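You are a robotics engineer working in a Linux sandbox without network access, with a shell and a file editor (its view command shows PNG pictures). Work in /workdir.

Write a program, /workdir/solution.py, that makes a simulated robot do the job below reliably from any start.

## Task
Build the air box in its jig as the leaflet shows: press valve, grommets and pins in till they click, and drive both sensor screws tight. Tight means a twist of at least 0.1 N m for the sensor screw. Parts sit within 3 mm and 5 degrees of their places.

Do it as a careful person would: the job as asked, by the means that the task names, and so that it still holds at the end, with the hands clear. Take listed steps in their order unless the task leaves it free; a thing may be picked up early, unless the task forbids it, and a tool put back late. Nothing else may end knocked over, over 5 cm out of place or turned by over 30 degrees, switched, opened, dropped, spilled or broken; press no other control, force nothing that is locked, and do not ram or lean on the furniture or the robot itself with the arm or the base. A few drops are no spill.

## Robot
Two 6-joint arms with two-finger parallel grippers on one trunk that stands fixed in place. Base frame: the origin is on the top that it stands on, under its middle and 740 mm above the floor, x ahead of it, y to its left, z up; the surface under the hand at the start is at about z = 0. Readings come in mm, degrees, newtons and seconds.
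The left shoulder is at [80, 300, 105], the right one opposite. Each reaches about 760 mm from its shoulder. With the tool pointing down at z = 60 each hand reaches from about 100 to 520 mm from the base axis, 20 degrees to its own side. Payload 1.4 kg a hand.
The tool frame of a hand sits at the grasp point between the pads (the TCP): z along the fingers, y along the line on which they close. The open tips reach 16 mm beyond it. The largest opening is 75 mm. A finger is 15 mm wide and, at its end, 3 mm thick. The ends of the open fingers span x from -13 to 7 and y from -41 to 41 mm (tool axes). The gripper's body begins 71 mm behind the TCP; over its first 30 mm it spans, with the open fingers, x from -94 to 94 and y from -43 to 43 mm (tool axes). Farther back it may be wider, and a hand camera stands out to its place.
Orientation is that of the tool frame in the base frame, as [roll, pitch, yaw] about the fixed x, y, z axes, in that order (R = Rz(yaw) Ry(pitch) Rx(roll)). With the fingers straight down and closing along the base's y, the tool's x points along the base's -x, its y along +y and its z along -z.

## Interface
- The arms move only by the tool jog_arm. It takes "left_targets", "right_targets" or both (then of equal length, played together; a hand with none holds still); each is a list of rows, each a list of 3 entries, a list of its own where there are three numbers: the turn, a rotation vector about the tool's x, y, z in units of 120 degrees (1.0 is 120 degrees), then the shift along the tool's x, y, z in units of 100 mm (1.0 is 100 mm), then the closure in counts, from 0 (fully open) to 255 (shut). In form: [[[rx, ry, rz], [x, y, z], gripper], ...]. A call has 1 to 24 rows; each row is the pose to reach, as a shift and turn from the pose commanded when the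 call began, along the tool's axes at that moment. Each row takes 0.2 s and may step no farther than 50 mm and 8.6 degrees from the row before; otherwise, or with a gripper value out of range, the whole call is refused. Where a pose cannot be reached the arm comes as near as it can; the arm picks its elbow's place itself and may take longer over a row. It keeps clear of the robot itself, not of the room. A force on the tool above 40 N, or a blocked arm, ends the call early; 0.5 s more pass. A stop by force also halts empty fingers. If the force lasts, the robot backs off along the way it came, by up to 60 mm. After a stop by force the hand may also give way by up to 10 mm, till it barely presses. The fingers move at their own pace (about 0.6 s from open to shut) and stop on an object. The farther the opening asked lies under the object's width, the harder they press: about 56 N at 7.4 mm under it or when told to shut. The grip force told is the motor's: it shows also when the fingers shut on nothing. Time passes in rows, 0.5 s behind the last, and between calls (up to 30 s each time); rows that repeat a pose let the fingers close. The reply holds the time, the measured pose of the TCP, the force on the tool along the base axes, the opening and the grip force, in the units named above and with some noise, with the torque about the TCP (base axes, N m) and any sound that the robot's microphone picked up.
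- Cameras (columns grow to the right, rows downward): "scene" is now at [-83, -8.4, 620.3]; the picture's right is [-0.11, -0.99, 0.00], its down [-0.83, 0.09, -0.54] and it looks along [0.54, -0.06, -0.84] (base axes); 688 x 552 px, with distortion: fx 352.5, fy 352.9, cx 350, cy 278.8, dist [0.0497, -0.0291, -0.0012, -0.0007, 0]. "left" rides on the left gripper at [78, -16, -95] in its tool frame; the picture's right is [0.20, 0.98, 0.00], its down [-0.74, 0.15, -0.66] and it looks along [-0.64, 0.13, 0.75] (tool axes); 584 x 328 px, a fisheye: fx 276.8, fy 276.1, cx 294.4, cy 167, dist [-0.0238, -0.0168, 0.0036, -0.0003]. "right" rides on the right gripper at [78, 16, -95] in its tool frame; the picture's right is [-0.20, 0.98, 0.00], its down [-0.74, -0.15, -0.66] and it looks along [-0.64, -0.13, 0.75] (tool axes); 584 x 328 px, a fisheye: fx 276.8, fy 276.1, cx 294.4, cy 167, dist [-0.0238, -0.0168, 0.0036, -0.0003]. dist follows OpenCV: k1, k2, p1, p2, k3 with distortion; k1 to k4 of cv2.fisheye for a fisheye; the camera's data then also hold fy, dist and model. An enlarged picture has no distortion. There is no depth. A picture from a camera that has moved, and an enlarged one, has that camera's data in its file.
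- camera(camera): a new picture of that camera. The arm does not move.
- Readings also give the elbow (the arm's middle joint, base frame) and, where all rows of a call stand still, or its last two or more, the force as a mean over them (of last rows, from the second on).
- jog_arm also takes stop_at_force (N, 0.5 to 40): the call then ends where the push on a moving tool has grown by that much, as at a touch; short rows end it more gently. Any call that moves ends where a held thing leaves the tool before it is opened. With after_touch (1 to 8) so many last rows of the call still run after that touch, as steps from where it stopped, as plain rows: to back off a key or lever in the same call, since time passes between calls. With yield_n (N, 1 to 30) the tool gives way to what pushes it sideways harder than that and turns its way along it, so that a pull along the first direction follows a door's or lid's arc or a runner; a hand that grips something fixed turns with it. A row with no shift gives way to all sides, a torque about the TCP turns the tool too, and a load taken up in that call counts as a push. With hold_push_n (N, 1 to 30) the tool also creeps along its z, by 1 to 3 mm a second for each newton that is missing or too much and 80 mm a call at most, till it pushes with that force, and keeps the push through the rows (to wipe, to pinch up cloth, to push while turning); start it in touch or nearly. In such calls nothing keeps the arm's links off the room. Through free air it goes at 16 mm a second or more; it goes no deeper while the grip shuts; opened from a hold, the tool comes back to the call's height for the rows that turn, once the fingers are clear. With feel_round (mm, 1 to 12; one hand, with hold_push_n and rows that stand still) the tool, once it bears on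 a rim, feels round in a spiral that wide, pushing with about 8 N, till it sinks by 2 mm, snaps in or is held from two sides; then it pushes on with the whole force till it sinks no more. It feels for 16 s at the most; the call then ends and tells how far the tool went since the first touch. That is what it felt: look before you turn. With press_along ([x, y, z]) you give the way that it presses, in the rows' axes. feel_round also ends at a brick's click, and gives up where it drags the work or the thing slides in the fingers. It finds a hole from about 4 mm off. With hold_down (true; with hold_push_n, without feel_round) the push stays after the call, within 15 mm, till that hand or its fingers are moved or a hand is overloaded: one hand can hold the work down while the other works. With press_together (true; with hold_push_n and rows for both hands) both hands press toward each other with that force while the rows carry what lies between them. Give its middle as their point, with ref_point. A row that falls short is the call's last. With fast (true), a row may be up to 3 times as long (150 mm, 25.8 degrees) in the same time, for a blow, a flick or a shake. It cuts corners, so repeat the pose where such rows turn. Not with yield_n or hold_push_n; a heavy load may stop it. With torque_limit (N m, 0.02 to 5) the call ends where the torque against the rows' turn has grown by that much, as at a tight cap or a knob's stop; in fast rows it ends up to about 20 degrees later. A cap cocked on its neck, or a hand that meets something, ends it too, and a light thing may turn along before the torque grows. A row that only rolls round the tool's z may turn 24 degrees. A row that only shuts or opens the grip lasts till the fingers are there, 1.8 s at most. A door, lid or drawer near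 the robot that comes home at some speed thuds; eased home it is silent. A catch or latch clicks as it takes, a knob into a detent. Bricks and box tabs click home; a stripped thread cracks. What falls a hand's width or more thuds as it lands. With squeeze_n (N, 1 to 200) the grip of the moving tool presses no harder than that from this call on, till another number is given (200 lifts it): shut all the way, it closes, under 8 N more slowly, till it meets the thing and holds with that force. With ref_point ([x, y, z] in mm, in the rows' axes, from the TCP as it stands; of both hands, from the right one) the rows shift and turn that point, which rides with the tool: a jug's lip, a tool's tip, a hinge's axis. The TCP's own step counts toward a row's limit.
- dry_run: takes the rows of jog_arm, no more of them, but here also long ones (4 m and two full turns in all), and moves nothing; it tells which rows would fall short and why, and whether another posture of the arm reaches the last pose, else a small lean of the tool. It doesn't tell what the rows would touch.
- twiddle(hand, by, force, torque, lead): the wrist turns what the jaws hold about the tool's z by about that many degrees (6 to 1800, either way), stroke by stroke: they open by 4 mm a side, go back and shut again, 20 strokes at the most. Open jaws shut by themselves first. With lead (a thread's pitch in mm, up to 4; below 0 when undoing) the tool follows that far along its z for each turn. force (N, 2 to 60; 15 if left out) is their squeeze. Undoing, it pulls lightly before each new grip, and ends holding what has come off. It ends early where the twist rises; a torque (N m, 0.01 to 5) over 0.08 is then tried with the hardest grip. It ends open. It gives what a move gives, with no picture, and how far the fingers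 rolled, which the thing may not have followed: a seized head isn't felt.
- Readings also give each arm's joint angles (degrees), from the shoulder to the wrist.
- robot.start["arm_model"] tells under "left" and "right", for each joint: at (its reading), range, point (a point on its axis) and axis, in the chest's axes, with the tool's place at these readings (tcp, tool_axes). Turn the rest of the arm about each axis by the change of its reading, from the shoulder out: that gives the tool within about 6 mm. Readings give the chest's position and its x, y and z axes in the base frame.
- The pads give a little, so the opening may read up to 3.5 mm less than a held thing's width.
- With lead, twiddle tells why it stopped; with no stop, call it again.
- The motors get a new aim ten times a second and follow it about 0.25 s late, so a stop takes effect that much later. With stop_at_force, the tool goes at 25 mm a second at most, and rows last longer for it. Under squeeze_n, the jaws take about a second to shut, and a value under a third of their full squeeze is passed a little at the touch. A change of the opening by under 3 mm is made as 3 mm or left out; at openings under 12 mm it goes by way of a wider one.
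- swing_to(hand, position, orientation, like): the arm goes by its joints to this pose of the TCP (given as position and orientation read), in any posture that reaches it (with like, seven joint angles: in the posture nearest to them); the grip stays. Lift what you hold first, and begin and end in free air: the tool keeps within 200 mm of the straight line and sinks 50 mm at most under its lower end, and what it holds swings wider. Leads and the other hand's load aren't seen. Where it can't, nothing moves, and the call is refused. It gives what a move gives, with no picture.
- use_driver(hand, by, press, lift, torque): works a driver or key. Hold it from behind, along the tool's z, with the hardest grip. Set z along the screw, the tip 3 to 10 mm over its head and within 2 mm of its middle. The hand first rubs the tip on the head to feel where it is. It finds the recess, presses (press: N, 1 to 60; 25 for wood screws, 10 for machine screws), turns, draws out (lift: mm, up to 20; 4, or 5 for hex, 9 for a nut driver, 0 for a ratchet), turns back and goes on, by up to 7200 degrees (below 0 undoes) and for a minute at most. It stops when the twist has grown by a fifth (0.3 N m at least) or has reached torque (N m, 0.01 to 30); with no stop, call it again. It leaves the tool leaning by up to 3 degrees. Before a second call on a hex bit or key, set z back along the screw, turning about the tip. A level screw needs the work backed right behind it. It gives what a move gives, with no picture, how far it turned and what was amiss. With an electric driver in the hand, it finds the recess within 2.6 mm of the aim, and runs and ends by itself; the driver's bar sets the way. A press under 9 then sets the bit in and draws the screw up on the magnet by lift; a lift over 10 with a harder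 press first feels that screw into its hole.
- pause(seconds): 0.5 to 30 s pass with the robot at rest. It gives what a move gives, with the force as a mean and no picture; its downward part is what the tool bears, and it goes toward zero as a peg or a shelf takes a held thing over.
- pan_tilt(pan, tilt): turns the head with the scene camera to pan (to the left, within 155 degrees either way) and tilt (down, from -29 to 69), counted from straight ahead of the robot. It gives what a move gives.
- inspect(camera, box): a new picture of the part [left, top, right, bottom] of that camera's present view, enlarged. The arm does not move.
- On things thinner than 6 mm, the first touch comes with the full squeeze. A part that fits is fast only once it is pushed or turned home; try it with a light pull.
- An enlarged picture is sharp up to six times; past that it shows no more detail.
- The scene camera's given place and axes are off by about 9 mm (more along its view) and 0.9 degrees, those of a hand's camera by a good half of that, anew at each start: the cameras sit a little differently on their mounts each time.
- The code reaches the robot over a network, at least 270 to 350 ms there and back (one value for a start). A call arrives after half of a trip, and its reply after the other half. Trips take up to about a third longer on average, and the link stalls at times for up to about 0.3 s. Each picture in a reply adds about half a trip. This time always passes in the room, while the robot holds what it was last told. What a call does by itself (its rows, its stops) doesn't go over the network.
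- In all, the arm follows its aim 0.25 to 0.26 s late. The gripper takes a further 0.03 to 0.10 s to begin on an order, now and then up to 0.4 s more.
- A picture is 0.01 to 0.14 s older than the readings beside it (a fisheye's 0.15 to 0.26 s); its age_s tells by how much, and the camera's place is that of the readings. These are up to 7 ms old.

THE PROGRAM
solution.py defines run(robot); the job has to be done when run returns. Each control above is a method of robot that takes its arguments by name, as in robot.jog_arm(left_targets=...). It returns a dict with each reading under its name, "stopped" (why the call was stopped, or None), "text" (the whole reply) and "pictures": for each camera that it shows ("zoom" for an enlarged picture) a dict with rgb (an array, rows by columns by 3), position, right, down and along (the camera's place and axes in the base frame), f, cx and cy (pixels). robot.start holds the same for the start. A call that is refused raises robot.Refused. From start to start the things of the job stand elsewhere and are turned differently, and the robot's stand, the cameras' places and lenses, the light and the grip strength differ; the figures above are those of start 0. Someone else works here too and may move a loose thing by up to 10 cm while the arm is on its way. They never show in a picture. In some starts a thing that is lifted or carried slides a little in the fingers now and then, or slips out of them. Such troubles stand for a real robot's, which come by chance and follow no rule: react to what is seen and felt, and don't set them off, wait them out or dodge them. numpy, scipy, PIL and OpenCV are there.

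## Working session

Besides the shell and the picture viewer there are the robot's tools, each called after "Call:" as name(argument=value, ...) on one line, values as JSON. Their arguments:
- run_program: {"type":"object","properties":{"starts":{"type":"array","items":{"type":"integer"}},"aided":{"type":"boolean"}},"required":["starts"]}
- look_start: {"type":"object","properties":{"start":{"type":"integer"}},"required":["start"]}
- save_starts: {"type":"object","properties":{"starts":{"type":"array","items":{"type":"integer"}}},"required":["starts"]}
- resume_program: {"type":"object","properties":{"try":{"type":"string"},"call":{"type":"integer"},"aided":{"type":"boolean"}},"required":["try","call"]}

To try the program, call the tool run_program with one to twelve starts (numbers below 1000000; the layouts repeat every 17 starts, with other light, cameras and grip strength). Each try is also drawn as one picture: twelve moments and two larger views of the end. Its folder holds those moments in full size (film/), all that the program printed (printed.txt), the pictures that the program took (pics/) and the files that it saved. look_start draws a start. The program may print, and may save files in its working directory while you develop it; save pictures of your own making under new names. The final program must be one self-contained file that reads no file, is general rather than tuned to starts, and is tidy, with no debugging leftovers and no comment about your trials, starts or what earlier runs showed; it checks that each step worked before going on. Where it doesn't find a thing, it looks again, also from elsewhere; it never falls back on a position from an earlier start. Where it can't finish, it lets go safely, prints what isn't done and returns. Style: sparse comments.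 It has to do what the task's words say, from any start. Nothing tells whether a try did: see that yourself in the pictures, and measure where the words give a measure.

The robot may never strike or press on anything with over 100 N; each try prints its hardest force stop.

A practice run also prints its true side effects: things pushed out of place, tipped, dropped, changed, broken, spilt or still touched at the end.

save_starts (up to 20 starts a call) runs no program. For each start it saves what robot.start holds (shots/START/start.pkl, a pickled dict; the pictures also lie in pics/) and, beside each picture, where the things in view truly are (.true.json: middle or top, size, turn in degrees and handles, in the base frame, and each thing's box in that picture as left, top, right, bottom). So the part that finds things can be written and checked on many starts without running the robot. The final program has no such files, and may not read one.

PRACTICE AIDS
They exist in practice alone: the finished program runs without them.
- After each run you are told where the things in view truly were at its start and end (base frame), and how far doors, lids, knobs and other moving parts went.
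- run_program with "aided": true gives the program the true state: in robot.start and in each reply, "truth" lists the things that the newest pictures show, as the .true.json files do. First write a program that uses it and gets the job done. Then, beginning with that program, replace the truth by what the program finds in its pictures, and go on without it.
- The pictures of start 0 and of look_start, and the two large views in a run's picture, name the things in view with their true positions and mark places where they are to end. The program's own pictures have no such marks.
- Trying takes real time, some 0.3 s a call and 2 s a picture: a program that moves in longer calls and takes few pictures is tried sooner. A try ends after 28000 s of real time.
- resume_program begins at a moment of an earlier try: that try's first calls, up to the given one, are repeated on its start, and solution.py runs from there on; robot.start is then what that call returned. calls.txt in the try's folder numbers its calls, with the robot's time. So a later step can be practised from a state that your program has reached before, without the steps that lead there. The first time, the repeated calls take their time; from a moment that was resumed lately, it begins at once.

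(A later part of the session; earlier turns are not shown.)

```bash
cd /workdir; cat src/i_job.py
```

```text
# ---------------------------------------------------------------- the job

class Job:
    def __init__(self, robot):
        self.bench = Bench(robot)
        self.hands = [Hand(robot, name, self.bench) for name in ('left', 'right')]
        self.hand, self.tried, self.seated = None, set(), {}

    def steps(self):
        return ([('find the parts', self.take_stock)]
                + [(f'fit the {seat.kind}', partial(self.fit, seat)) for seat in SEATS]
                + [('tighten a screw', partial(self.tighten, seat)) for seat in SEATS if seat.kind == 'screw'])

    def persist(self, step, tries=8):
        """Does a step, starting afresh with a look at the bench whenever it goes wrong; tells whether it got done."""
        for attempt in range(tries):
            try:
                if attempt:
                    self.recover()
                    self.bench.survey()
                step()
                return True
            except Exception as setback:
                print('Setback:', setback)
                if isinstance(setback, Lost):
                    self.forget(setback.part)
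        return False

    def forget(self, part):
        self.seated = {seat: p for seat, p in self.seated.items() if p is not part}
        self.bench.things = [t for t in self.bench.things if t is not part]
        self.bench.fitted = list(self.seated.values())

    def recover(self):
        """Puts down what is held and takes both arms away."""
        for hand in self.hands:
            if hand.held:
                self.put_away(hand)
            hand.park()

    def finish(self):
        """Leaves the hands empty and clear, whatever else went wrong."""
        for hand in self.hands:
            for _ in range(3):
                with suppress(Exception):
                    if hand.held:
                        self.put_away(hand)
            for _ in range(3):
                with suppress(Exception):
                    hand.park()

    def put_away(self, hand):
        part = hand.held
        hand.rise(15)
        hand.look()
        ground, grips = self.bench.ground(part), Grips([(inv(hand.grip), hand.grip_width, 0.)], GRIPS[part.kind].angles)
        places = [(cost, T) for cost, T, _, _ in self.spots(part)]
        places += [(10, shifted(resting(part.kind, rz(yaw) @ part.T[:3, :3]), T[:3, 3] * (1, 1, 0)))
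                   for _, T in places[::8] for yaw in (0, 45, -45, 90, -90)]
        if apply(hand.source, part.shape.corners)[:, 2].min() < 3:
            places.append((0 if part.kind in LARGE else 12, hand.source))
        if not places:
            raise Setback('no bare place on the bench')
        hand.set_down(min(places, key=lambda p: p[0] + norm(between(part.T, p[1])) / 200
                          + grip_costs(hand, part.kind, p[1], ground, grips=grips, slack=3).min())[1])

    def use(self, hand):
        """Clears the bench for this hand; tells whether it was ready for work."""
        self.hand = hand
        for other in self.hands:
            if other is not hand:
                other.park()
        if hand.calibrated:
            return True
        hand.calibrate()
        return False

    def best_hand(self, option):
        """The hand with the cheapest (cost, plan), made ready, and its plan."""
        while True:
            (cost, plan), hand = min(((option(h), h) for h in self.hands), key=lambda o: o[0][0] + (o[1] is not self.hand))
            if not np.isfinite(cost):
                raise Setback('neither hand can get there')
            if self.use(hand):
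                return hand, plan

    def watch(self, part, shunned=()):
        hand, q = self.best_hand(lambda h: h.vantage(part, shunned))
        hand.travel(q, 30)
        return hand

    def gauge(self, part, seat, highest=17):
        """How far a part is off its seat, as a nudge. Unless it stands there straight, it is looked at from two sides."""
        shunned, off = [], None
        while len(shunned) < 2 and (off is None or norm(off[3:5]) > 8):
            hand = self.watch(part, shunned)
            view = hand.look(part, near=part.middle if part.kind in SMALL else None)
            if hand.gauge(view, part, home := self.home(seat, part), highest):
                off = between(home, part.T)
            shunned.append(view.T[:3, 3])
        if off is None:
            raise Lost(part)
        return off

    def take_stock(self):
        self.recover()
        self.bench.survey()
        for screw in self.bench.loose('screw'):
            self.watch(screw).see_part(screw)

    def sweep(self, where):
        """Looks with the hands for missing parts, at the chosen ones of the points that are not plainly bare."""
        points = SPOTS[::3, ::3][~self.bench.mat[::3, ::3]]
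        points = points[(points[:, 0] > 30) & (norm(np.abs(points[:, :2]) - (60, 300), axis=1) < 560)]
        points[:, 2] = self.bench.ground().height(points) + 6
        points = points[where(points) & (points[:, 2] < 30)]
        for hand in sorted(self.hands, key=lambda h: -h.side * self.bench.one('jig').T[1, 3]):
            if len(points) > 6 and any(map(self.bench.missing, SMALL)):
                self.use(hand)
                points = hand.sweep(points)

    def search_box(self, kind):
        """Looks from close by for a part that has fallen into or onto the box."""
        top, shunned = [t for t in self.bench.fitted if t.kind in LARGE][-1], []
        while len(shunned) < 3 and not self.bench.loose(kind):
            hand = self.watch(top, shunned)
            view = hand.look()
            self.bench.find_small([view], hand.picture, hand.grey, hand.around()[-1:], on=top)
            shunned.append(view.T[:3, 3])

    def home(self, seat, part=None):
        """Where a part ends; the filter fits both ways round."""
        home = self.bench.one(seat.host).T @ pose(seat.at)
        return home @ pose(R=rz(180)) if part and part.kind == 'filter' and home[:3, 0] @ part.T[:3, 0] < 0 else home

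    def goals(self, seat):
        """Ways into a seat: straight, and for parts with a long shank also a little tilted."""
        home, tip = self.home(seat), pose((0, 0, SHAPES[seat.kind].corners[:, 2].min()))
        tilts = [rot(rz(a) @ (6, 0, 0)) for a in range(0, 360, 45) if seat.kind in ('pin', 'screw')]
        return [(0, home, seat.push, seat.lift)] + [(9, home @ tip @ pose(R=R) @ inv(tip), seat.push, seat.lift) for R in tilts]

    def finished_box(self):
        """What is yet to stand in the jig."""
        things = {'jig': self.bench.one('jig')}
        for seat in SEATS:
            things[seat.kind] = Thing(SHAPES[seat.kind], things[seat.host].T @ pose(seat.at), seat.kind)
        return [things[kind] for kind in (*LARGE, 'sensor')]

    def stops(self, part):
        ground, large = self.bench.ground(part, extra=self.finished_box()), part.kind in LARGE
        spots = free_spots(ground, self.bench.mat, 58 if large else part.shape.radius, self.hands,
                           self.bench.one('jig').T[:2, 3], 24 if large else 7)
        stops = stops_for(part.kind, spots)
        for turn, way, far in itertools.product((0, 90), range(0, 360, 45), (30, 60) * large):
            T = shifted(resting(part.kind, rz(heading(part.T[:3, 0]) + turn)), part.middle * (1, 1, 0) + rz(way)[:, 0] * far)
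            stops.append((T, T))
        return [(release, rest) for release, rest in stops
                if ground.height(points := apply(rest, part.shape.points), 2).max() < 1 and self.bench.on_table(points).all()]

    def plan(self, part, goals, slack):
        return cheapest_way(self.hands, part.kind, part.T, goals, self.stops(part), self.bench.ground(part), self.hand, slack)

    def fetch(self, parts, goals):
        """Takes up the part that is easiest to bring to one of the goals; gives the hand and that goal's pose."""
        slack = 2.5
        for _ in range(14):
            ways = [(way, part) for part in parts if (way := self.plan(part, goals(), slack))]
            if not ways and slack > 8:
                break
            if not ways:
                slack *= 2
                continue
            (_, ((hand, k, T), *later)), part = min(ways, key=lambda w: w[0][0])
            if self.use(hand):
                blame = np.exp(-.1 * (np.arange(len(hand.handicap[part.kind])) - k) ** 2)
                hand.handicap[part.kind] += 3 * blame
                try:
                    hand.pick(part, k, slack + 1)
                    hand.handicap[part.kind] -= 3 * blame
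                except Cramped:
                    slack += 1
                if hand.held and not later:
                    return hand, T
                if hand.held:
                    hand.set_down(T)
                    hand.see_part(part)
                    parts = [part]
        raise Setback(f'no way to move the {parts[0].kind}')

    def in_the_way(self):
        """The parts that lie where the box is to stand, or so near that it would bar the way to them."""
        jig, box = self.bench.one('jig'), self.finished_box()
        for part in self.bench.loose('filter', 'cover'):
            if part.shape.distance(apply(inv(part.T) @ box[0].T, box[0].shape.points)).min() < 6:
                yield part
        for part in self.bench.loose(*SMALL):
            beside = np.abs(apply(inv(jig.T), part.middle)[:2]) - (148, 88)
            if np.all(beside < 8):
                yield part
            elif np.all(beside < 120):
                now, then = (min(grip_costs(hand, part.kind, part.T, ground, slack=2.5).min() for hand in self.hands)
                             for ground in (self.bench.ground(part), self.bench.ground(part, extra=box)))
                if then > now + 3:
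                    yield part

    def make_room(self):
        self.sweep(lambda points: np.all(np.abs(apply(inv(self.bench.one('jig').T), points)[:, :2]) < (190, 130), 1))
        for part in list(self.in_the_way()):
            self.clear_away(part)

    def clear_away(self, part):
        hand, T = self.fetch([part], partial(self.spots, part))
        hand.set_down(T)
        hand.see_part(part)

    def spots(self, part):
        return [(4 * (not np.allclose(release, rest)), release, 0, 30) for release, rest in self.stops(part)]

    def candidates(self, kind):
        """The loose parts of a kind, searched for if none is known."""
        if not self.bench.loose(kind):
            self.recover()
            self.bench.survey()
        if not self.bench.loose(kind) and kind in SMALL:
            if any(seat.kind == kind and seat not in self.seated for seat in self.tried):
                self.search_box(kind)
            self.sweep(lambda points: points[:, 0] < 660)
        if not self.bench.loose(kind):
            self.bench.mat[:] = False
            raise Setback(f'no {kind} is to be seen')
        return self.bench.loose(kind)

    def occupant(self, seat):
        """The part that an earlier attempt has left in a seat, if any."""
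        part = Thing(SHAPES[seat.kind], self.home(seat), seat.kind)
        near = [t for t in self.bench.loose(seat.kind) if norm(t.middle - part.middle) < 25]
        if seat not in self.tried or not (near or self.bench.missing(seat.kind)):
            return None
        before = self.bench.things
        self.bench.things = [t for t in before if t not in near] + [part]
        try:
            self.gauge(part, seat)
            return part
        except Lost:
            self.bench.things = before
            return near[0] if near else None

    def fit(self, seat):
        if seat in self.seated:
            return
        if seat.host != 'jig' and not self.bench.all(seat.host):
            raise Setback(f'the {seat.host} is missing')
        if seat.kind == 'housing' and seat not in self.tried:
            self.make_room()
        part = self.occupant(seat)
        for attempt in range(4):
            clicked = False
            if attempt or not part:
                if part and part.kind in HEADS:
                    self.clear_away(part)
                hand, goal = self.fetch([part] if part else self.candidates(seat.kind), partial(self.goals, seat))
                part = hand.held
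                self.tried.add(seat)
                clicked = hand.insert(self.bench.one(seat.host), seat, goal)
            elif norm(between(self.home(seat), part.T)[:2]) > 6:
                continue
            if self.secure(part, seat, clicked):
                self.seated[seat] = part
                return self.bench.fitted.append(part)
        raise Setback(f'the {seat.kind} is not home')

    def secure(self, part, seat, clicked):
        """Presses on a part's top unless it has clicked, is seen to be home or lies askew; tells whether it is home."""
        for force in (28, 36, 44, 0):
            if clicked and seat.push:
                part.T = self.home(seat)
                return True
            off = self.gauge(part, seat)
            high = off[2] + norm(off[3:5]) * DEG * part.shape.radius / 2 * (seat.kind not in HEADS)
            if norm(off[:2]) > 3 or norm(off[3:5]) > 12 or abs(off[5]) > 4 and seat.kind not in HEADS:
                return False
            if high < 1.5 and not (seat.push and force == 28):
                part.T = pose(part.T[:3, 3] - off[2] * UP, rz(off[5]) @ self.home(seat, part)[:3, :3])
                part.cov = spread((.7, .7, .3, .15, .15, .4))
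                return True
            if force:
                force = force if seat.push else force / 3
                hand, _ = self.best_hand(lambda h: h.touch_for(part, force))
                clicked = hand.push_down(part, force, max(off[2], 0))
        return False

    def tighten(self, seat):
        """Turns a screw down with the fingers, checking now and then that it sinks."""
        self.fit(seat)
        screw, cover, hole, proud = self.seated[seat], self.bench.one('cover'), seat.at[:2], seat.at[2] - FLANGE
        height, push, firm, tight = between(self.home(seat), screw.T)[2] + proud, 5, .12, False
        for attempt in range(14):
            before, height = height, max(self.gauge(screw, seat, max(height, 1) + 1.5 - proud)[2] + proud, 0)
            if tight and height < 1.2:
                return
            if attempt and height > 5 and before - height < .3:
                push = min(push + 2, 12)
            if attempt and before < .6:
                firm = max(firm - .015, .09)
            foot, ground = apply(cover.T, (*hole, FLANGE)), self.bench.ground(screw)
            hand, tools = self.best_hand(lambda h: widest_stroke(h, foot, ground, 1.5 if height > 2.4 else 3))
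            turn = 800 if height > 5 else 360 * height + (-300 if height > 2.4 else 500)
            tight = hand.turn_screw(cover, hole, tools, height, turn, push, firm)
        raise Setback('the screw does not get tight')


def run(robot):
    job = Job(robot)
    steps = job.steps()
    while steps and job.persist(steps[0][1]):
        del steps[0]
    job.finish()
    print('Not done:', ', '.join(name for name, _ in steps)) if steps else print('The air box is built.')
```

```bash
cd /workdir; cat dev/h.py dev/eng.py dev/lay.py; cat sl.sh lg.sh; head -20 src/a_geom.py
```

```text
"""dev harness: logging, overlays, checkpoints"""
from lay import *
import os,time,gzip,traceback,resource
T0=time.time(); R_=[None]
def fm(x):
    if isinstance(x,np.ndarray): return '['+' '.join(f'{v:.1f}' for v in x.ravel())+']'
    if isinstance(x,(float,np.floating)): return f'{x:.2f}'
    return str(x)
def log(*a):
    with open('log.txt','a') as f: print(f'{R_[0].n if R_[0] else 0:4d}',*map(fm,a),file=f)
def things_of(r):
    t=r.get('truth',[]); return t.get('things',[]) if isinstance(t,dict) else t
class Rec:
    def __init__(s,robot): s.robot=robot; s.start=robot.start; s.Refused=robot.Refused; s.n=0; s.last=robot.start; s.truth=[]; s.t=0; R_[0]=s
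    def __getattr__(s,n):
        def f(**k):
            s.n+=1
            if time.time()-T0>LIMIT[0]: raise KeyboardInterrupt('time cap')
            r=getattr(s.robot,n)(**k); s.last=r; s.t=r.get('time_s',s.t)
            if n in('inspect','camera'): s.truth=things_of(r)
            return r
        return f
def tr(part,T=None):
    """truth minus belief"""
    T=part.T if T is None else T; m=apply(T,part.shape.middle)
    c=[t for t in R_[0].truth if NAMES.get(t['name'])==part.kind]
    if not c: return ''
    t=min(c,key=lambda t:norm(np.array(t['centre'])-m))
    tilt=angle(T[:3,2],UP)
    yaw='' if part.kind in HEADS else f" dyaw {wrap(t['yaw']-heading(T[:3,0])):.0f}"
    return f"TRUE-est {fm(np.array(t['centre'])-m)} tilt {t['tilt']}/{tilt:.0f}{yaw}"
def snap(hand,view,tag):
    os.makedirs('ov',exist_ok=True); o=hand.around()
    cv2.imwrite(f'ov/{view.n:04d}_{tag}.jpg',overlay(view,[t for t in hand.bench.things if t.kind in SHAPES and t.kind not in('pole','base')]+o[-1:],o,1.4)[...,::-1],[1,85])
def around(cls,name,before=None,after=None):
    f=getattr(cls,name)
    def g(self,*a,**k):
        x=before(self,*a,**k) if before else None
        try: r=f(self,*a,**k)
        except Exception as e:
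            if after: after(self,e,x,*a,**k)
            raise
        if after: after(self,r,x,*a,**k)
        return r
    setattr(cls,name,g)
def instrument(robot):
    ok=lambda r: not isinstance(r,Exception)
    around(Hand,'locate',lambda s,v,*a: s.camera()[0],lambda s,r,T,v,o,*a: ok(r) and log('      locate',s.name[0],between(T,v.T),*[f'{x.kind[:3]}{v.support(x,o)[0]:.2f}' for x in r]))
    def pic(s,v,x,*a):
        if not ok(v): return
        v.n=robot.n; s._v=v; os.makedirs('st',exist_ok=True)
        d={k:getattr(s,k) for k in ('name','x','P','q','way','eye','given_eye','grip','taken','grip_width','width','grey')}
        B=s.bench
        pickle.dump(dict(arm=d,held=B.things.index(s.held) if s.held else None,things=[(t.kind,t.T,t.cov,t in B.fitted) for t in B.things],truth=robot.truth,pic=dict(f=v.f,cx=v.c[0]+.5,cy=v.c[1]+.5)),open(f'st/{v.n:04d}.pkl','wb'))
    around(Arm,'picture',None,pic)
    around(Hand,'look',None,lambda s,r,x,*a,**k: ok(r) and not a and snap(s,r,s.name[0]+'_look'))
    def seen(s,r,T,p):
        log('    see',p.kind,r if not ok(r) or not r else '',between(T,p.T),'sup',s._v.support(p,s.around())[0],tr(p)); snap(s,s._v,s.name[0]+'_see')
    around(Hand,'see_part',lambda s,p:p.T,seen)
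    def gauged(s,r,x,v,p,home,hi):
        log('    gauge',p.kind,r,between(home,p.T),'sup',s._v.support(p,s.around())[0],tr(p)); snap(s,s._v,s.name[0]+'_gauge')
    around(Hand,'gauge',None,gauged)
    around(Hand,'see_grip',lambda s,v:s.grip,lambda s,r,G,v: (log('    grip',between(G,s.grip),'sup',s._v.support(s.held,s.around())[0] if s.held else r,'w',s.width,tr(s.held,s.T@s.grip) if s.held else ''),s._v is not v and snap(s,s._v,s.name[0]+'_grip')))
    around(Arm,'settle',None,lambda s,r,x,*a,**k: log('      settle',r))
    around(Hand,'find_eye',None,lambda s,r,x,v: log('      eye',r,between(s.given_eye,s.eye)))
    around(Hand,'calibrate',lambda s: log('  calibrate',s.name))
    around(Hand,'sweep',lambda s,p: log('  sweep',s.name,len(p),[k for k in SMALL if s.bench.missing(k)]))
    around(Hand,'pick',lambda s,p,k,sl: log('  pick',s.name,p.kind,'k',k,'at',p.middle,'tilt',round(angle(p.T[:3,2],UP)),*['slack',sl]*(sl>4)),lambda s,r,x,p,k,sl: not s.held and log('  pick ->',r,'w',s.width))
    around(Hand,'way_in',None,lambda s,r,x,p,tool,w: ok(r) and log('    way_in lean',round(angle(tool[:3,2],-UP)),'aside',norm(r[0][:3,3]-tool[:3,3]),'spare',r[1]-w))
    around(Hand,'shut',None,lambda s,r,x: log('    shut',s.width))
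    around(Hand,'set_down',lambda s,T: log('  set_down',T[:3,3],'tilt',round(angle(T[:3,2],UP))))
    around(Hand,'insert',lambda s,h,seat,g: log('  insert',seat.kind,'tilt',round(angle(g[:3,2],UP))))
    def now(s,tool,tip):
        keep=robot.truth; robot.truth=things_of(robot.last) or keep
        out=[apply(s.T,tip)-apply(tool,tip),between(tool,s.T)[3:],s.sounds.replace('heard: ',' '),tr(s.held,s.T@s.grip) if s.held else '']; robot.truth=keep
        return out
    around(Hand,'feel_way',lambda s,tool,seat,i,d: log('  feel_way',d,'ray',tool[:3,:3]@unit(PAD-s.eye[:3,3]),'lean',round(angle(tool[:3,2],-UP))),lambda s,r,*a: log('  feel_way ->',r,s.clicked))
    around(Hand,'tap',None,lambda s,r,x,tool,tip,d,u: log('    tap',*now(s,tool,tip)))
    around(Hand,'stir',None,lambda s,r,x,tool,tip,*a: log('    stir',*now(s,tool,tip)))
    around(Hand,'press',None,lambda s,r,x,tool,tip,most: log('    press',most,r,*now(s,tool,tip)))
    around(Hunch,'felt',None,lambda s,r,x,off,stop: log('   felt',off,'P',r,'err',s.weights@s.errors))
    around(Hand,'push_down',lambda s,p,f,h: log('  push_down',s.name,p.kind,f,h))
    around(Hand,'turn_screw',lambda s,c,h,t,height,n,push,firm: log('  turn_screw',s.name,'h',height,'turn',n,'window',4*len(t)-4,'push',push,'tilt',round(max(abs(T[2,1]) for T in t)/DEG),'lean',round(angle(t[0][:3,2],-UP)*np.sign(t[0][2,0]))),lambda s,r,*a: log('  turn_screw ->',r))
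    def stroked(s,r,x,path,opening,*a):
        e=between(s.model(path[-1],s.way)[0]@pose((1,0,14)),s.T@pose((1,0,14)))[:3]; cover=s.bench.one('cover'); p=apply(inv(cover.T),apply(s.T,TIP)); low=p[p[:,2].argmin()]-(0,0,FLANGE)
        t=min([(norm(np.array(t['centre'])-s.T[:3,3]),int(t['centre'][2]),int(t['yaw'])) for t in things_of(robot.last) if NAMES.get(t['name'])=='screw'],default=(0,))[1:]
        log('      back' if opening else '      stroke','w',s.width,'M',s.twist,'err',e,'tip',low,'F',np.array(robot.last.get(s.name+'_contact_force',[0.])),t,r)
    around(Hand,'stroke',None,stroked)
    around(Hand,'cant_in',None,lambda s,r,x,tool,d: log('    cant',*now(s,tool,s.grip[:3,3])))
    around(Job,'plan',lambda *a: time.process_time(),lambda s,r,t,p,g,sl: log('      plan',p.kind,p.middle,f'{time.process_time()-t:.1f}s',*([r[0]]+[f"{a.name[0]}{angle(GRIPS[p.kind].poses[k][:3,2],-UP):.0f}" for a,k,T in r[1]] if r and ok(r) else [r])))
    def surveyed(s,r,x):
        log('  survey',r or '',*[f'MISSING {k}' for k in (*PLATES,*LARGE,*SMALL) if s.missing(k)])
        full=robot.truth
        for t in s.loose(*LARGE,*SMALL):
            robot.truth=s._truth; d=tr(t)
            c=[u for u in s._truth if NAMES.get(u['name'])==t.kind]
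            if not c or min(norm(np.array(u['centre'])-t.middle) for u in c)>3: log('    found',t.kind,t.middle,d)
    around(Bench,'survey',None,surveyed)
    around(Bench,'find_table',lambda s,m: setattr(s,'_truth',robot.truth))
    def called(s,r,x,*a,**k):
        ex=[l for l in robot.last['text'].splitlines() if not l.startswith(('left_','right_','time_s','chest','head','truth','left joints','right joints','stops so far'))]
        if ex or not ok(r): log('    TEXT',str(ex[:3])[:200],r or '')
    around(Arm,'call',None,called)
    around(Job,'recover',lambda s: log('  recover'))
    import builtins; p=builtins.print
    def pr(*a,**k):
        if 'file' not in k:
            log('!!',*a)
            if sys.exc_info()[1]: log('   at',*[f.name for f in traceback.extract_tb(sys.exc_info()[2]) if f.name!='g']); isinstance(sys.exc_info()[1],Setback) or log('CRASH',traceback.format_exc()[-900:])
        p(*a,**k)
    builtins.print=pr

import glob as G
def rundir(run): return f'/workdir/runs/{run}' if isinstance(run,str) else sorted(G.glob(f'/workdir/runs/*_start{run}'))[-1]
def picfile(run,n):
    run=rundir(run); calls=[int(l.split()[0]) for l in open(run+'/calls.txt') if 'inspect' in l]
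    files=sorted(G.glob(run+'/pics/*_zoom.png'),key=lambda f:int(os.path.basename(f).split('_')[0]))
    return files[calls.index(n)-len(calls)]
def restore(run,n):
    file=picfile(run,n); run=rundir(run)
    d=pickle.load(open(f'{run}/st/{n:04d}.pkl','rb'))
    class R: start=pickle.load(open('/workdir/shots/0/start.pkl','rb'))
    job=Job(R); b=job.bench; b.things=[]
    for k,T,c,f in d['things']:
        t=Thing(SHAPES[k],T,k); t.cov=c; b.things.append(t)
        if f: b.fitted.append(t)
    h=job.hands[d['arm']['name']=='right']; h.__dict__.update(d['arm']); h.held=b.things[d['held']] if d['held'] is not None else None
    p=d['pic']; p['rgb']=cv2.imread(file)[...,::-1].copy()
    def picture(*a):
        v=View(p,None); v.T,v.cov,_=h.camera(); h._v=v; return v
    h.picture=picture; R_[0]=R; R.truth=d['truth']; R.n=n; h.job=job
    return h,picture()

class _P(pickle.Pickler):
    def persistent_id(s,o):
        if isinstance(o,Rec): return 'robot'
        if isinstance(o,Shape):
            for k,v in SHAPES.items():
                if v is o: return k
        if isinstance(o,View): return 'none'
def checkpoint(robot,job,i):
    os.makedirs('cp',exist_ok=True)
    for t in job.bench.things: t.relief=None
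    with gzip.open(f'cp/{i}.pkl','wb',1) as f: _P(f).dump((job,robot.n))
def load(robot,path):
    class U(pickle.Unpickler):
        def persistent_load(s,k): return robot if k=='robot' else None if k=='none' else SHAPES[k]
    return U(gzip.open(path)).load()
def verdict(robot):
    T=things_of(robot.inspect(camera='scene',box=[0,0,688,552]))
    s=int(os.getcwd().split('start')[-1].split('_')[0]); dx,dy=SHIFT[s%17]
    for t in T:
        if t['name'] in NAMES: log('END',NAMES[t['name']],np.array(t['centre'])-(335+dx,-100+dy,0),t['yaw'],t['tilt'],t['foot_top_z'])
def mosaic(robot,job):
    if not robot.start.get('truth'): return
    s=int(os.getcwd().split('start')[-1].split('_')[0]); f=f'/workdir/mos/{s}.pkl'
    if any(int(os.path.basename(g)[:-4])%17==s%17 for g in G.glob('/workdir/mos/*.pkl')): return
    job.recover(); tiles=[]; T=[]
    for b in [[0,0,688,552]]+[[x,y,x+120,y+96] for x in np.linspace(0,568,6).tolist() for y in (182,274,365,456)]:
        r=robot.inspect(camera='scene',box=b); p=dict(r['pictures']['zoom']); p['rgb']=cv2.imencode('.png',p['rgb'])[1]; tiles.append((b,p)); T+=things_of(r)
    pickle.dump(dict(start=robot.start,truth=T,tiles=tiles),open(f,'wb'))
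def main(robot,cp=None,last=99,skip=()):
    robot=Rec(robot); first=0
    if cp: job,robot.n=load(robot,cp); first=int(os.path.basename(cp)[:-4])
    else: job=Job(robot)
    for x in job.hands: x.__dict__.setdefault('squeeze',0)
    instrument(robot)
    try:
        for i,(name,step) in list(enumerate(job.steps()))[first:last+1]:
            if i in skip: continue
            if i==0: mosaic(robot,job)
            checkpoint(robot,job,i)
            log('STEP',i,name,f'robot {robot.t:.0f}s real {time.time()-T0:.0f}s cpu {time.process_time():.0f}s mem {resource.getrusage(0).ru_maxrss//1024}')
            if not job.persist(step,TRIES[0]): log('GAVE UP',name); break
        else: checkpoint(robot,job,i+1); log('STEP',i+1,'end',f'robot {robot.t:.0f}s real {time.time()-T0:.0f}s cpu {time.process_time():.0f}s')
        if last==99: job.finish()
        verdict(robot)
    except BaseException: log('CRASH',traceback.format_exc()[-1500:])
TRIES=[3]; LIMIT=[5400]
import os,glob
for _f in sorted(glob.glob(''+os.environ.get('SRC','/workdir/src')+'/*.py')): exec(compile(open(_f).read(),_f,'exec'))
np.set_printoptions(precision=2,suppress=True,linewidth=200)
def overlay(view,things,others=(),gain=1,zoom=1):
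    im=(255*(view.rgb/255.)**(1/gain)).astype('u1')
    im=cv2.resize(im,None,fx=zoom,fy=zoom,interpolation=cv2.INTER_CUBIC)
    for t in things:
        p,u=view.visible(t,list(things)+list(others),3000)
        if len(p)==0: continue
        px,n=view.normals(apply(t.T,p),u@t.T[:3,:3].T); o,s=view.nearest_edges(px,n,1.5)
        for (x,y),a,b in zip((px+.5)*zoom-.5,o,s):
            cv2.circle(im,(int(x*16),int(y*16)),8*zoom+6,(0,255,255) if abs(a)<1.2 and b>.1 else (255,0,255),-1,cv2.LINE_AA,4)
    return im
import sys; sys.path[:0]=['/workdir/dev','/workdir']
from eng import *
import json,pickle
NAMES={'compact housing':'housing','panel filter':'filter','compact cover':'cover','plug-in sensor':'sensor','drain valve':'valve','mount grommet':'grommet','locking pin':'pin','sensor screw':'screw'}
SHIFT={0:(0,0),1:(0,0),2:(0,-100),3:(0,400),4:(0,-200),5:(0,300),6:(0,300),7:(0,0),8:(0,150),9:(-50,-50),10:(0,0),11:(-50,-50),12:(0,-100),13:(0,0),14:(0,0),15:(0,0),16:(0,-100)}
def truth(s):
    T=[]
    for c in ('scene','left','right'):
        for t in json.load(open(f'/workdir/shots/{s}/pics/000_{c}.true.json'))['things']:
            if not any(t['name']==u['name'] and t.get('centre')==u.get('centre') for u in T): T.append(t)
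    return T
def from_truth(t):
    k=NAMES.get(t['name'])
    if not k: return None
    sh=SHAPES[k]
    R=rz(t['yaw'])@ry(t['tilt'])
    if k in ('pin','screw') or (k in HEADS and 20<t['tilt']<160): R=rz(t['yaw'])@ry(-t['tilt'])
    if k=='driver': R=rz(t['yaw'])@ry(-t['tilt'])@ry(90)
    if k=='sensor' and t['tilt']>5: R=rz(t['yaw'])@rx(t['tilt'])
    return Thing(sh,pose(np.array(t['centre'])-R@sh.middle,R),k)
def plates(s):
    dx,dy=SHIFT[s%17]
    return [Thing(SHAPES[k],pose((x+dx,y+dy,0),rz(-90)),k) for k,x,y in (('jig',335,-100),('rack',295,205),('stand',295,-390))]+[Thing(SHAPES['pole'],pose(),'pole')]
#!/bin/bash
# sl.sh START FROM [EVERY]: compact stroke log
d=$(ls -d /workdir/runs/*_start$1 | tail -1)
awk -v a=$2 '$1>=a' $d/log.txt | grep -v -E "locate|settle" | grep -v -E "TEXT \['stops so far[^']*'\]" | awk -v e=${3:-8} '/ stroke /{k++; if(k%e==0 || /None/ || $4>11.5 || $4<7)print; next} / back /{if(/None/)print; next} {print}' | sed -E 's/  +/ /g' | cut -c1-190
#!/bin/bash
# lg.sh START [depth 0..3] [from call] [to call]
d=$(ls -d /workdir/runs/*_start$1 | tail -1); [ -d /workdir/runs/$1 ] && d=/workdir/runs/$1
awk -v D=${2:-1} -v a=${3:-0} -v b=${4:-99999} '{n=substr($0,1,4)+0; if (substr($0,1,4)!~/^ *[0-9]+$/) {if(last>=a&&last<=b)print; next}; last=n; r=substr($0,6); match(r,/^ */); if (RLENGTH<=2*D && n>=a && n<=b) print}' $d/log.txt | grep -v -E "TEXT \[.stops so far[^']*.\] *$" | sed -E "s/  +/ /g; s/TRUE-est/T-e/" | cut -c1-${CW:-150}
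"""Builds the compact air box in its jig with two arms. Lengths are in mm, angles in degrees."""
import itertools
import math
import re
from collections import namedtuple
from contextlib import suppress
from functools import partial

import cv2
import numpy as np
from scipy.spatial import ConvexHull, distance
from scipy.spatial.transform import Rotation
from scipy.special import expit

# ---------------------------------------------------------------- geometry

DEG = math.pi / 180
UP = np.array([0., 0., 1.])
norm = np.linalg.norm
```

```bash
cd /workdir; grep "STEP 16" runs/038_start172/log.txt; ./sl.sh 172 $(grep "STEP 16" runs/038_start172/log.txt | cut -c1-4) 4 | tail -75 | cut -c1-150
```

```text
 892 STEP 16 tighten a screw robot 2042s real 4266s cpu 215s mem 328
 912 stroke w 9.50 M 0.09 err [-1.3 0.4 -0.6] tip [-12.9 -0.1 3.2] F [4.5 0.7 7.4] (144, -28) True
 920 stroke w 9.50 M 0.06 err [-1.5 0.4 -0.1] tip [-12.9 -0.4 2.4] F [2.3 -0.2 8.5] (143, 62) True
 928 stroke w 9.00 M 0.04 err [-1.1 0.5 2.1] tip [-12.3 0.3 3.8] F [2.7 0.6 4.1] (143, 155) True
 930 turn_screw -> False
 934 gauge screw True [-0.1 0.1 -2.7 -0.3 -0.5 0.0] sup 0.86 TRUE-est [0.3 0.9 0.8] tilt 0/1
 934 turn_screw right h 3.41 turn 929.35 window 68 push 5 tilt 0 lean 0
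 949 stroke w 9.00 M 0.07 err [-0.1 1.2 2.5] tip [-2.7 -1.3 3.3] F [3.8 -0.5 4.1] (142, -113) True
 957 stroke w 9.00 M 0.09 err [-0.0 1.1 2.4] tip [-12.8 0.7 3.1] F [3.9 -0.7 3.3] (141, -19) True
 965 stroke w 9.20 M 0.04 err [-0.1 1.2 1.8] tip [-2.6 -1.8 2.6] F [4.0 0.6 2.8] (140, 73) True
 971 turn_screw -> False
 975 gauge screw True [-0.0 0.0 -5.3 -0.3 -0.5 -0.0] sup 0.86 TRUE-est [-0.8 -0.2 0.3] tilt 0/1
 975 turn_screw right h 0.82 turn 794.77 window 68 push 5 tilt 0 lean 0
 984 stroke w 0.00 M 0.07 err [2.5 1.5 2.7] tip [-2.3 1.2 4.3] F [4.4 -0.7 3.0] (140, -42) True
 986 stroke w 9.00 M 0.07 err [-0.7 2.1 1.7] tip [-2.6 -2.2 1.7] F [3.3 0.6 3.2] (140, -110) True
 994 stroke w 9.00 M 0.11 err [-2.4 -0.7 1.9] tip [-10.7 -1.4 2.0] F [3.8 -0.3 4.6] (139, 12) True
1000 stroke w 0.00 M -0.01 err [2.5 1.5 3.3] tip [-2.6 1.2 3.2] F [5.8 -0.4 3.5] (139, -103) True
1002 stroke w 8.80 M 0.18 err [-2.7 -1.5 2.2] tip [-9.9 -2.2 1.6] F [3.0 -1.2 5.3] (139, -118) True
1004 TEXT ['stopped in row 13 (right hand): the held thing left the tool; the commanded pose is now the measured one'] stopped in row 13 (right hand):
1004 stroke w 0.00 M -0.06 err [-0.5 -6.5 0.8] tip [-5.0 -0.5 0.1] F [-1.1 0.2 -0.6] (139, -118) None
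1009 turn_screw -> False
1013 gauge screw True [-0.0 0.0 -6.4 -0.2 -0.5 0.0] sup 0.80 TRUE-est [-1.8 2.7 0.5] tilt 0/1
1013 turn_screw right h 0 turn 500 window 68 push 5 tilt 0 lean 0
1022 stroke w 0.00 M 0.07 err [1.5 0.0 1.5] tip [-2.4 -0.3 3.2] F [5.1 -0.6 3.8] (139, -144) True
1024 stroke w 0.00 M 0.09 err [3.5 2.2 3.3] tip [-4.4 1.6 3.4] F [5.5 -0.1 3.8] (139, -144) True
1026 stroke w 0.00 M 0.07 err [3.1 2.3 3.9] tip [-3.7 1.4 3.2] F [5.4 0.6 4.5] (139, -144) True
1028 turn_screw -> False
1032 gauge screw True [-0.1 -0.0 -6.4 -0.2 -0.6 0.0] sup 0.79 TRUE-est [-2.8 2.5 0.6] tilt 0/1
1032 turn_screw right h 0 turn 500 window 68 push 5 tilt 0 lean 0
1042 stroke w 0.00 M 0.07 err [1.7 0.7 1.4] tip [-3.5 -0.9 3.1] F [3.6 -0.3 2.0] (139, -144) True
1044 stroke w 0.00 M 0.03 err [2.9 1.4 2.9] tip [-4.3 1.3 2.9] F [3.1 -0.2 2.6] (139, -144) True
1046 TEXT ['stopped in row 15 (right hand): the held thing left the tool; the commanded pose is now the measured one'] stopped in row 15 (right hand):
1046 stroke w 0.00 M -0.05 err [-1.6 -8.5 -0.1] tip [-4.5 -0.9 -0.9] F [0.5 -0.4 1.2] (139, -144) None
1049 turn_screw -> False
1053 gauge screw True [-0.1 -0.0 -6.4 -0.2 -0.6 0.0] sup 0.81 TRUE-est [-0.8 3.3 0.6] tilt 0/1
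1053 turn_screw right h 0 turn 500 window 68 push 5 tilt 0 lean 0
1063 stroke w 0.00 M 0.07 err [2.8 1.3 1.7] tip [-14.5 3.6 3.3] F [5.0 -0.1 3.2] (139, -144) True
1065 stroke w 0.00 M 0.07 err [3.6 1.1 3.4] tip [-4.2 2.2 3.3] F [3.9 -0.1 2.9] (139, -144) True
1067 stroke w 0.00 M 0.06 err [3.0 1.5 3.8] tip [-3.9 1.8 3.1] F [4.6 0.6 4.3] (139, -144) True
1069 turn_screw -> False
1073 gauge screw True [-0.1 0.0 -6.4 -0.3 -0.6 -0.0] sup 0.78 TRUE-est [-2.8 3.1 0.6] tilt 0/1
1073 turn_screw right h 0 turn 500 window 68 push 5 tilt 0 lean 0
1082 stroke w 0.00 M 0.10 err [4.3 1.4 1.6] tip [-4.3 1.9 3.2] F [4.0 -0.1 3.0] (139, -144) True
1084 stroke w 0.00 M 0.06 err [4.0 1.9 2.9] tip [-5.0 1.4 2.9] F [4.4 -0.5 4.1] (139, -144) True
1086 TEXT ['stopped in row 15 (right hand): the held thing left the tool; the commanded pose is now the measured one'] stopped in row 15 (right hand):
1086 stroke w 0.00 M -0.01 err [-0.7 -9.0 0.4] tip [-3.8 -0.9 -0.4] F [0.3 -0.5 1.1] (139, -144) None
1089 turn_screw -> False
1093 gauge screw True [-0.1 -0.0 -6.4 -0.2 -0.6 0.0] sup 0.75 TRUE-est [-0.8 2.9 0.5] tilt 0/1
1093 turn_screw right h 0 turn 500 window 68 push 5 tilt 0 lean 0
1103 stroke w 0.00 M 0.05 err [4.1 0.1 1.3] tip [-2.8 2.6 3.0] F [5.1 0.1 3.5] (139, -144) True
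1105 stroke w 0.00 M 0.03 err [4.2 1.3 3.0] tip [-4.4 2.1 3.1] F [4.8 0.3 3.3] (139, -144) True
1107 stroke w 0.00 M 0.07 err [3.7 0.7 3.7] tip [-3.8 1.6 3.1] F [3.9 -0.8 4.7] (139, -144) True
1109 turn_screw -> False
1113 gauge screw True [-0.0 0.0 -6.5 -0.3 -0.5 -0.0] sup 0.80 TRUE-est [-2.8 2.7 0.6] tilt 0/1
1113 turn_screw right h 0 turn 500 window 68 push 5 tilt 0 lean 0
1123 stroke w 0.00 M 0.06 err [4.1 0.6 1.3] tip [-3.1 1.7 3.0] F [4.2 0.5 3.3] (139, -144) True
1125 TEXT ['stopped in row 5 (right hand): the held thing left the tool; the commanded pose is now the measured one'] stopped in row 5 (right hand): t
1125 stroke w 0.00 M -0.08 err [1.2 1.2 2.9] tip [-5.1 2.9 2.9] F [-1.0 -0.1 0.2] (139, -144) None
1128 stroke w 9.20 M 0.16 err [0.4 1.8 1.2] tip [-14.4 -0.6 0.6] F [4.4 0.1 4.5] (139, -145) True
1136 turn_screw -> True
1140 gauge screw True [-0.0 0.0 -6.5 -0.3 -0.3 -0.0] sup 0.80 TRUE-est [-1.6 1.6 0.6] tilt 0/1
1140 STEP 17 end robot 2793s real 5825s cpu 253s
1145 END housing [1.0 1.0 47.0] -90.00 0 [12.0, 82.0]
1145 END filter [-1.0 2.0 66.0] -90.00 0 [37.0, 95.0]
1145 END cover [-1.0 1.0 115.0] -91.00 0 [75.0, 154.0]
1145 END sensor [-7.0 29.0 140.0] -91.00 0 [116.0, 164.0]
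1145 END valve [-16.0 41.0 26.0] -74.00 0 [17.0, 35.0]
1145 END grommet [37.0 -123.0 67.0] -141.00 0 [56.0, 79.0]
1145 END grommet [-39.0 -123.0 67.0] 39.00 0 [56.0, 79.0]
1145 END grommet [-1.0 125.0 67.0] 162.00 0 [56.0, 79.0]
1145 END pin [79.0 -59.0 87.0] -135.00 0 [72.0, 101.0]
1145 END pin [79.0 61.0 87.0] 82.00 0 [73.0, 102.0]
1145 END pin [-81.0 -59.0 87.0] 169.00 0 [72.0, 101.0]
1145 END pin [-81.0 61.0 87.0] 109.00 0 [72.0, 101.0]
1145 END screw [0.0 54.0 139.0] -134.00 0 [130.0, 148.0]
1145 END screw [-1.0 6.0 139.0] -148.00 0 [130.0, 148.0]
```

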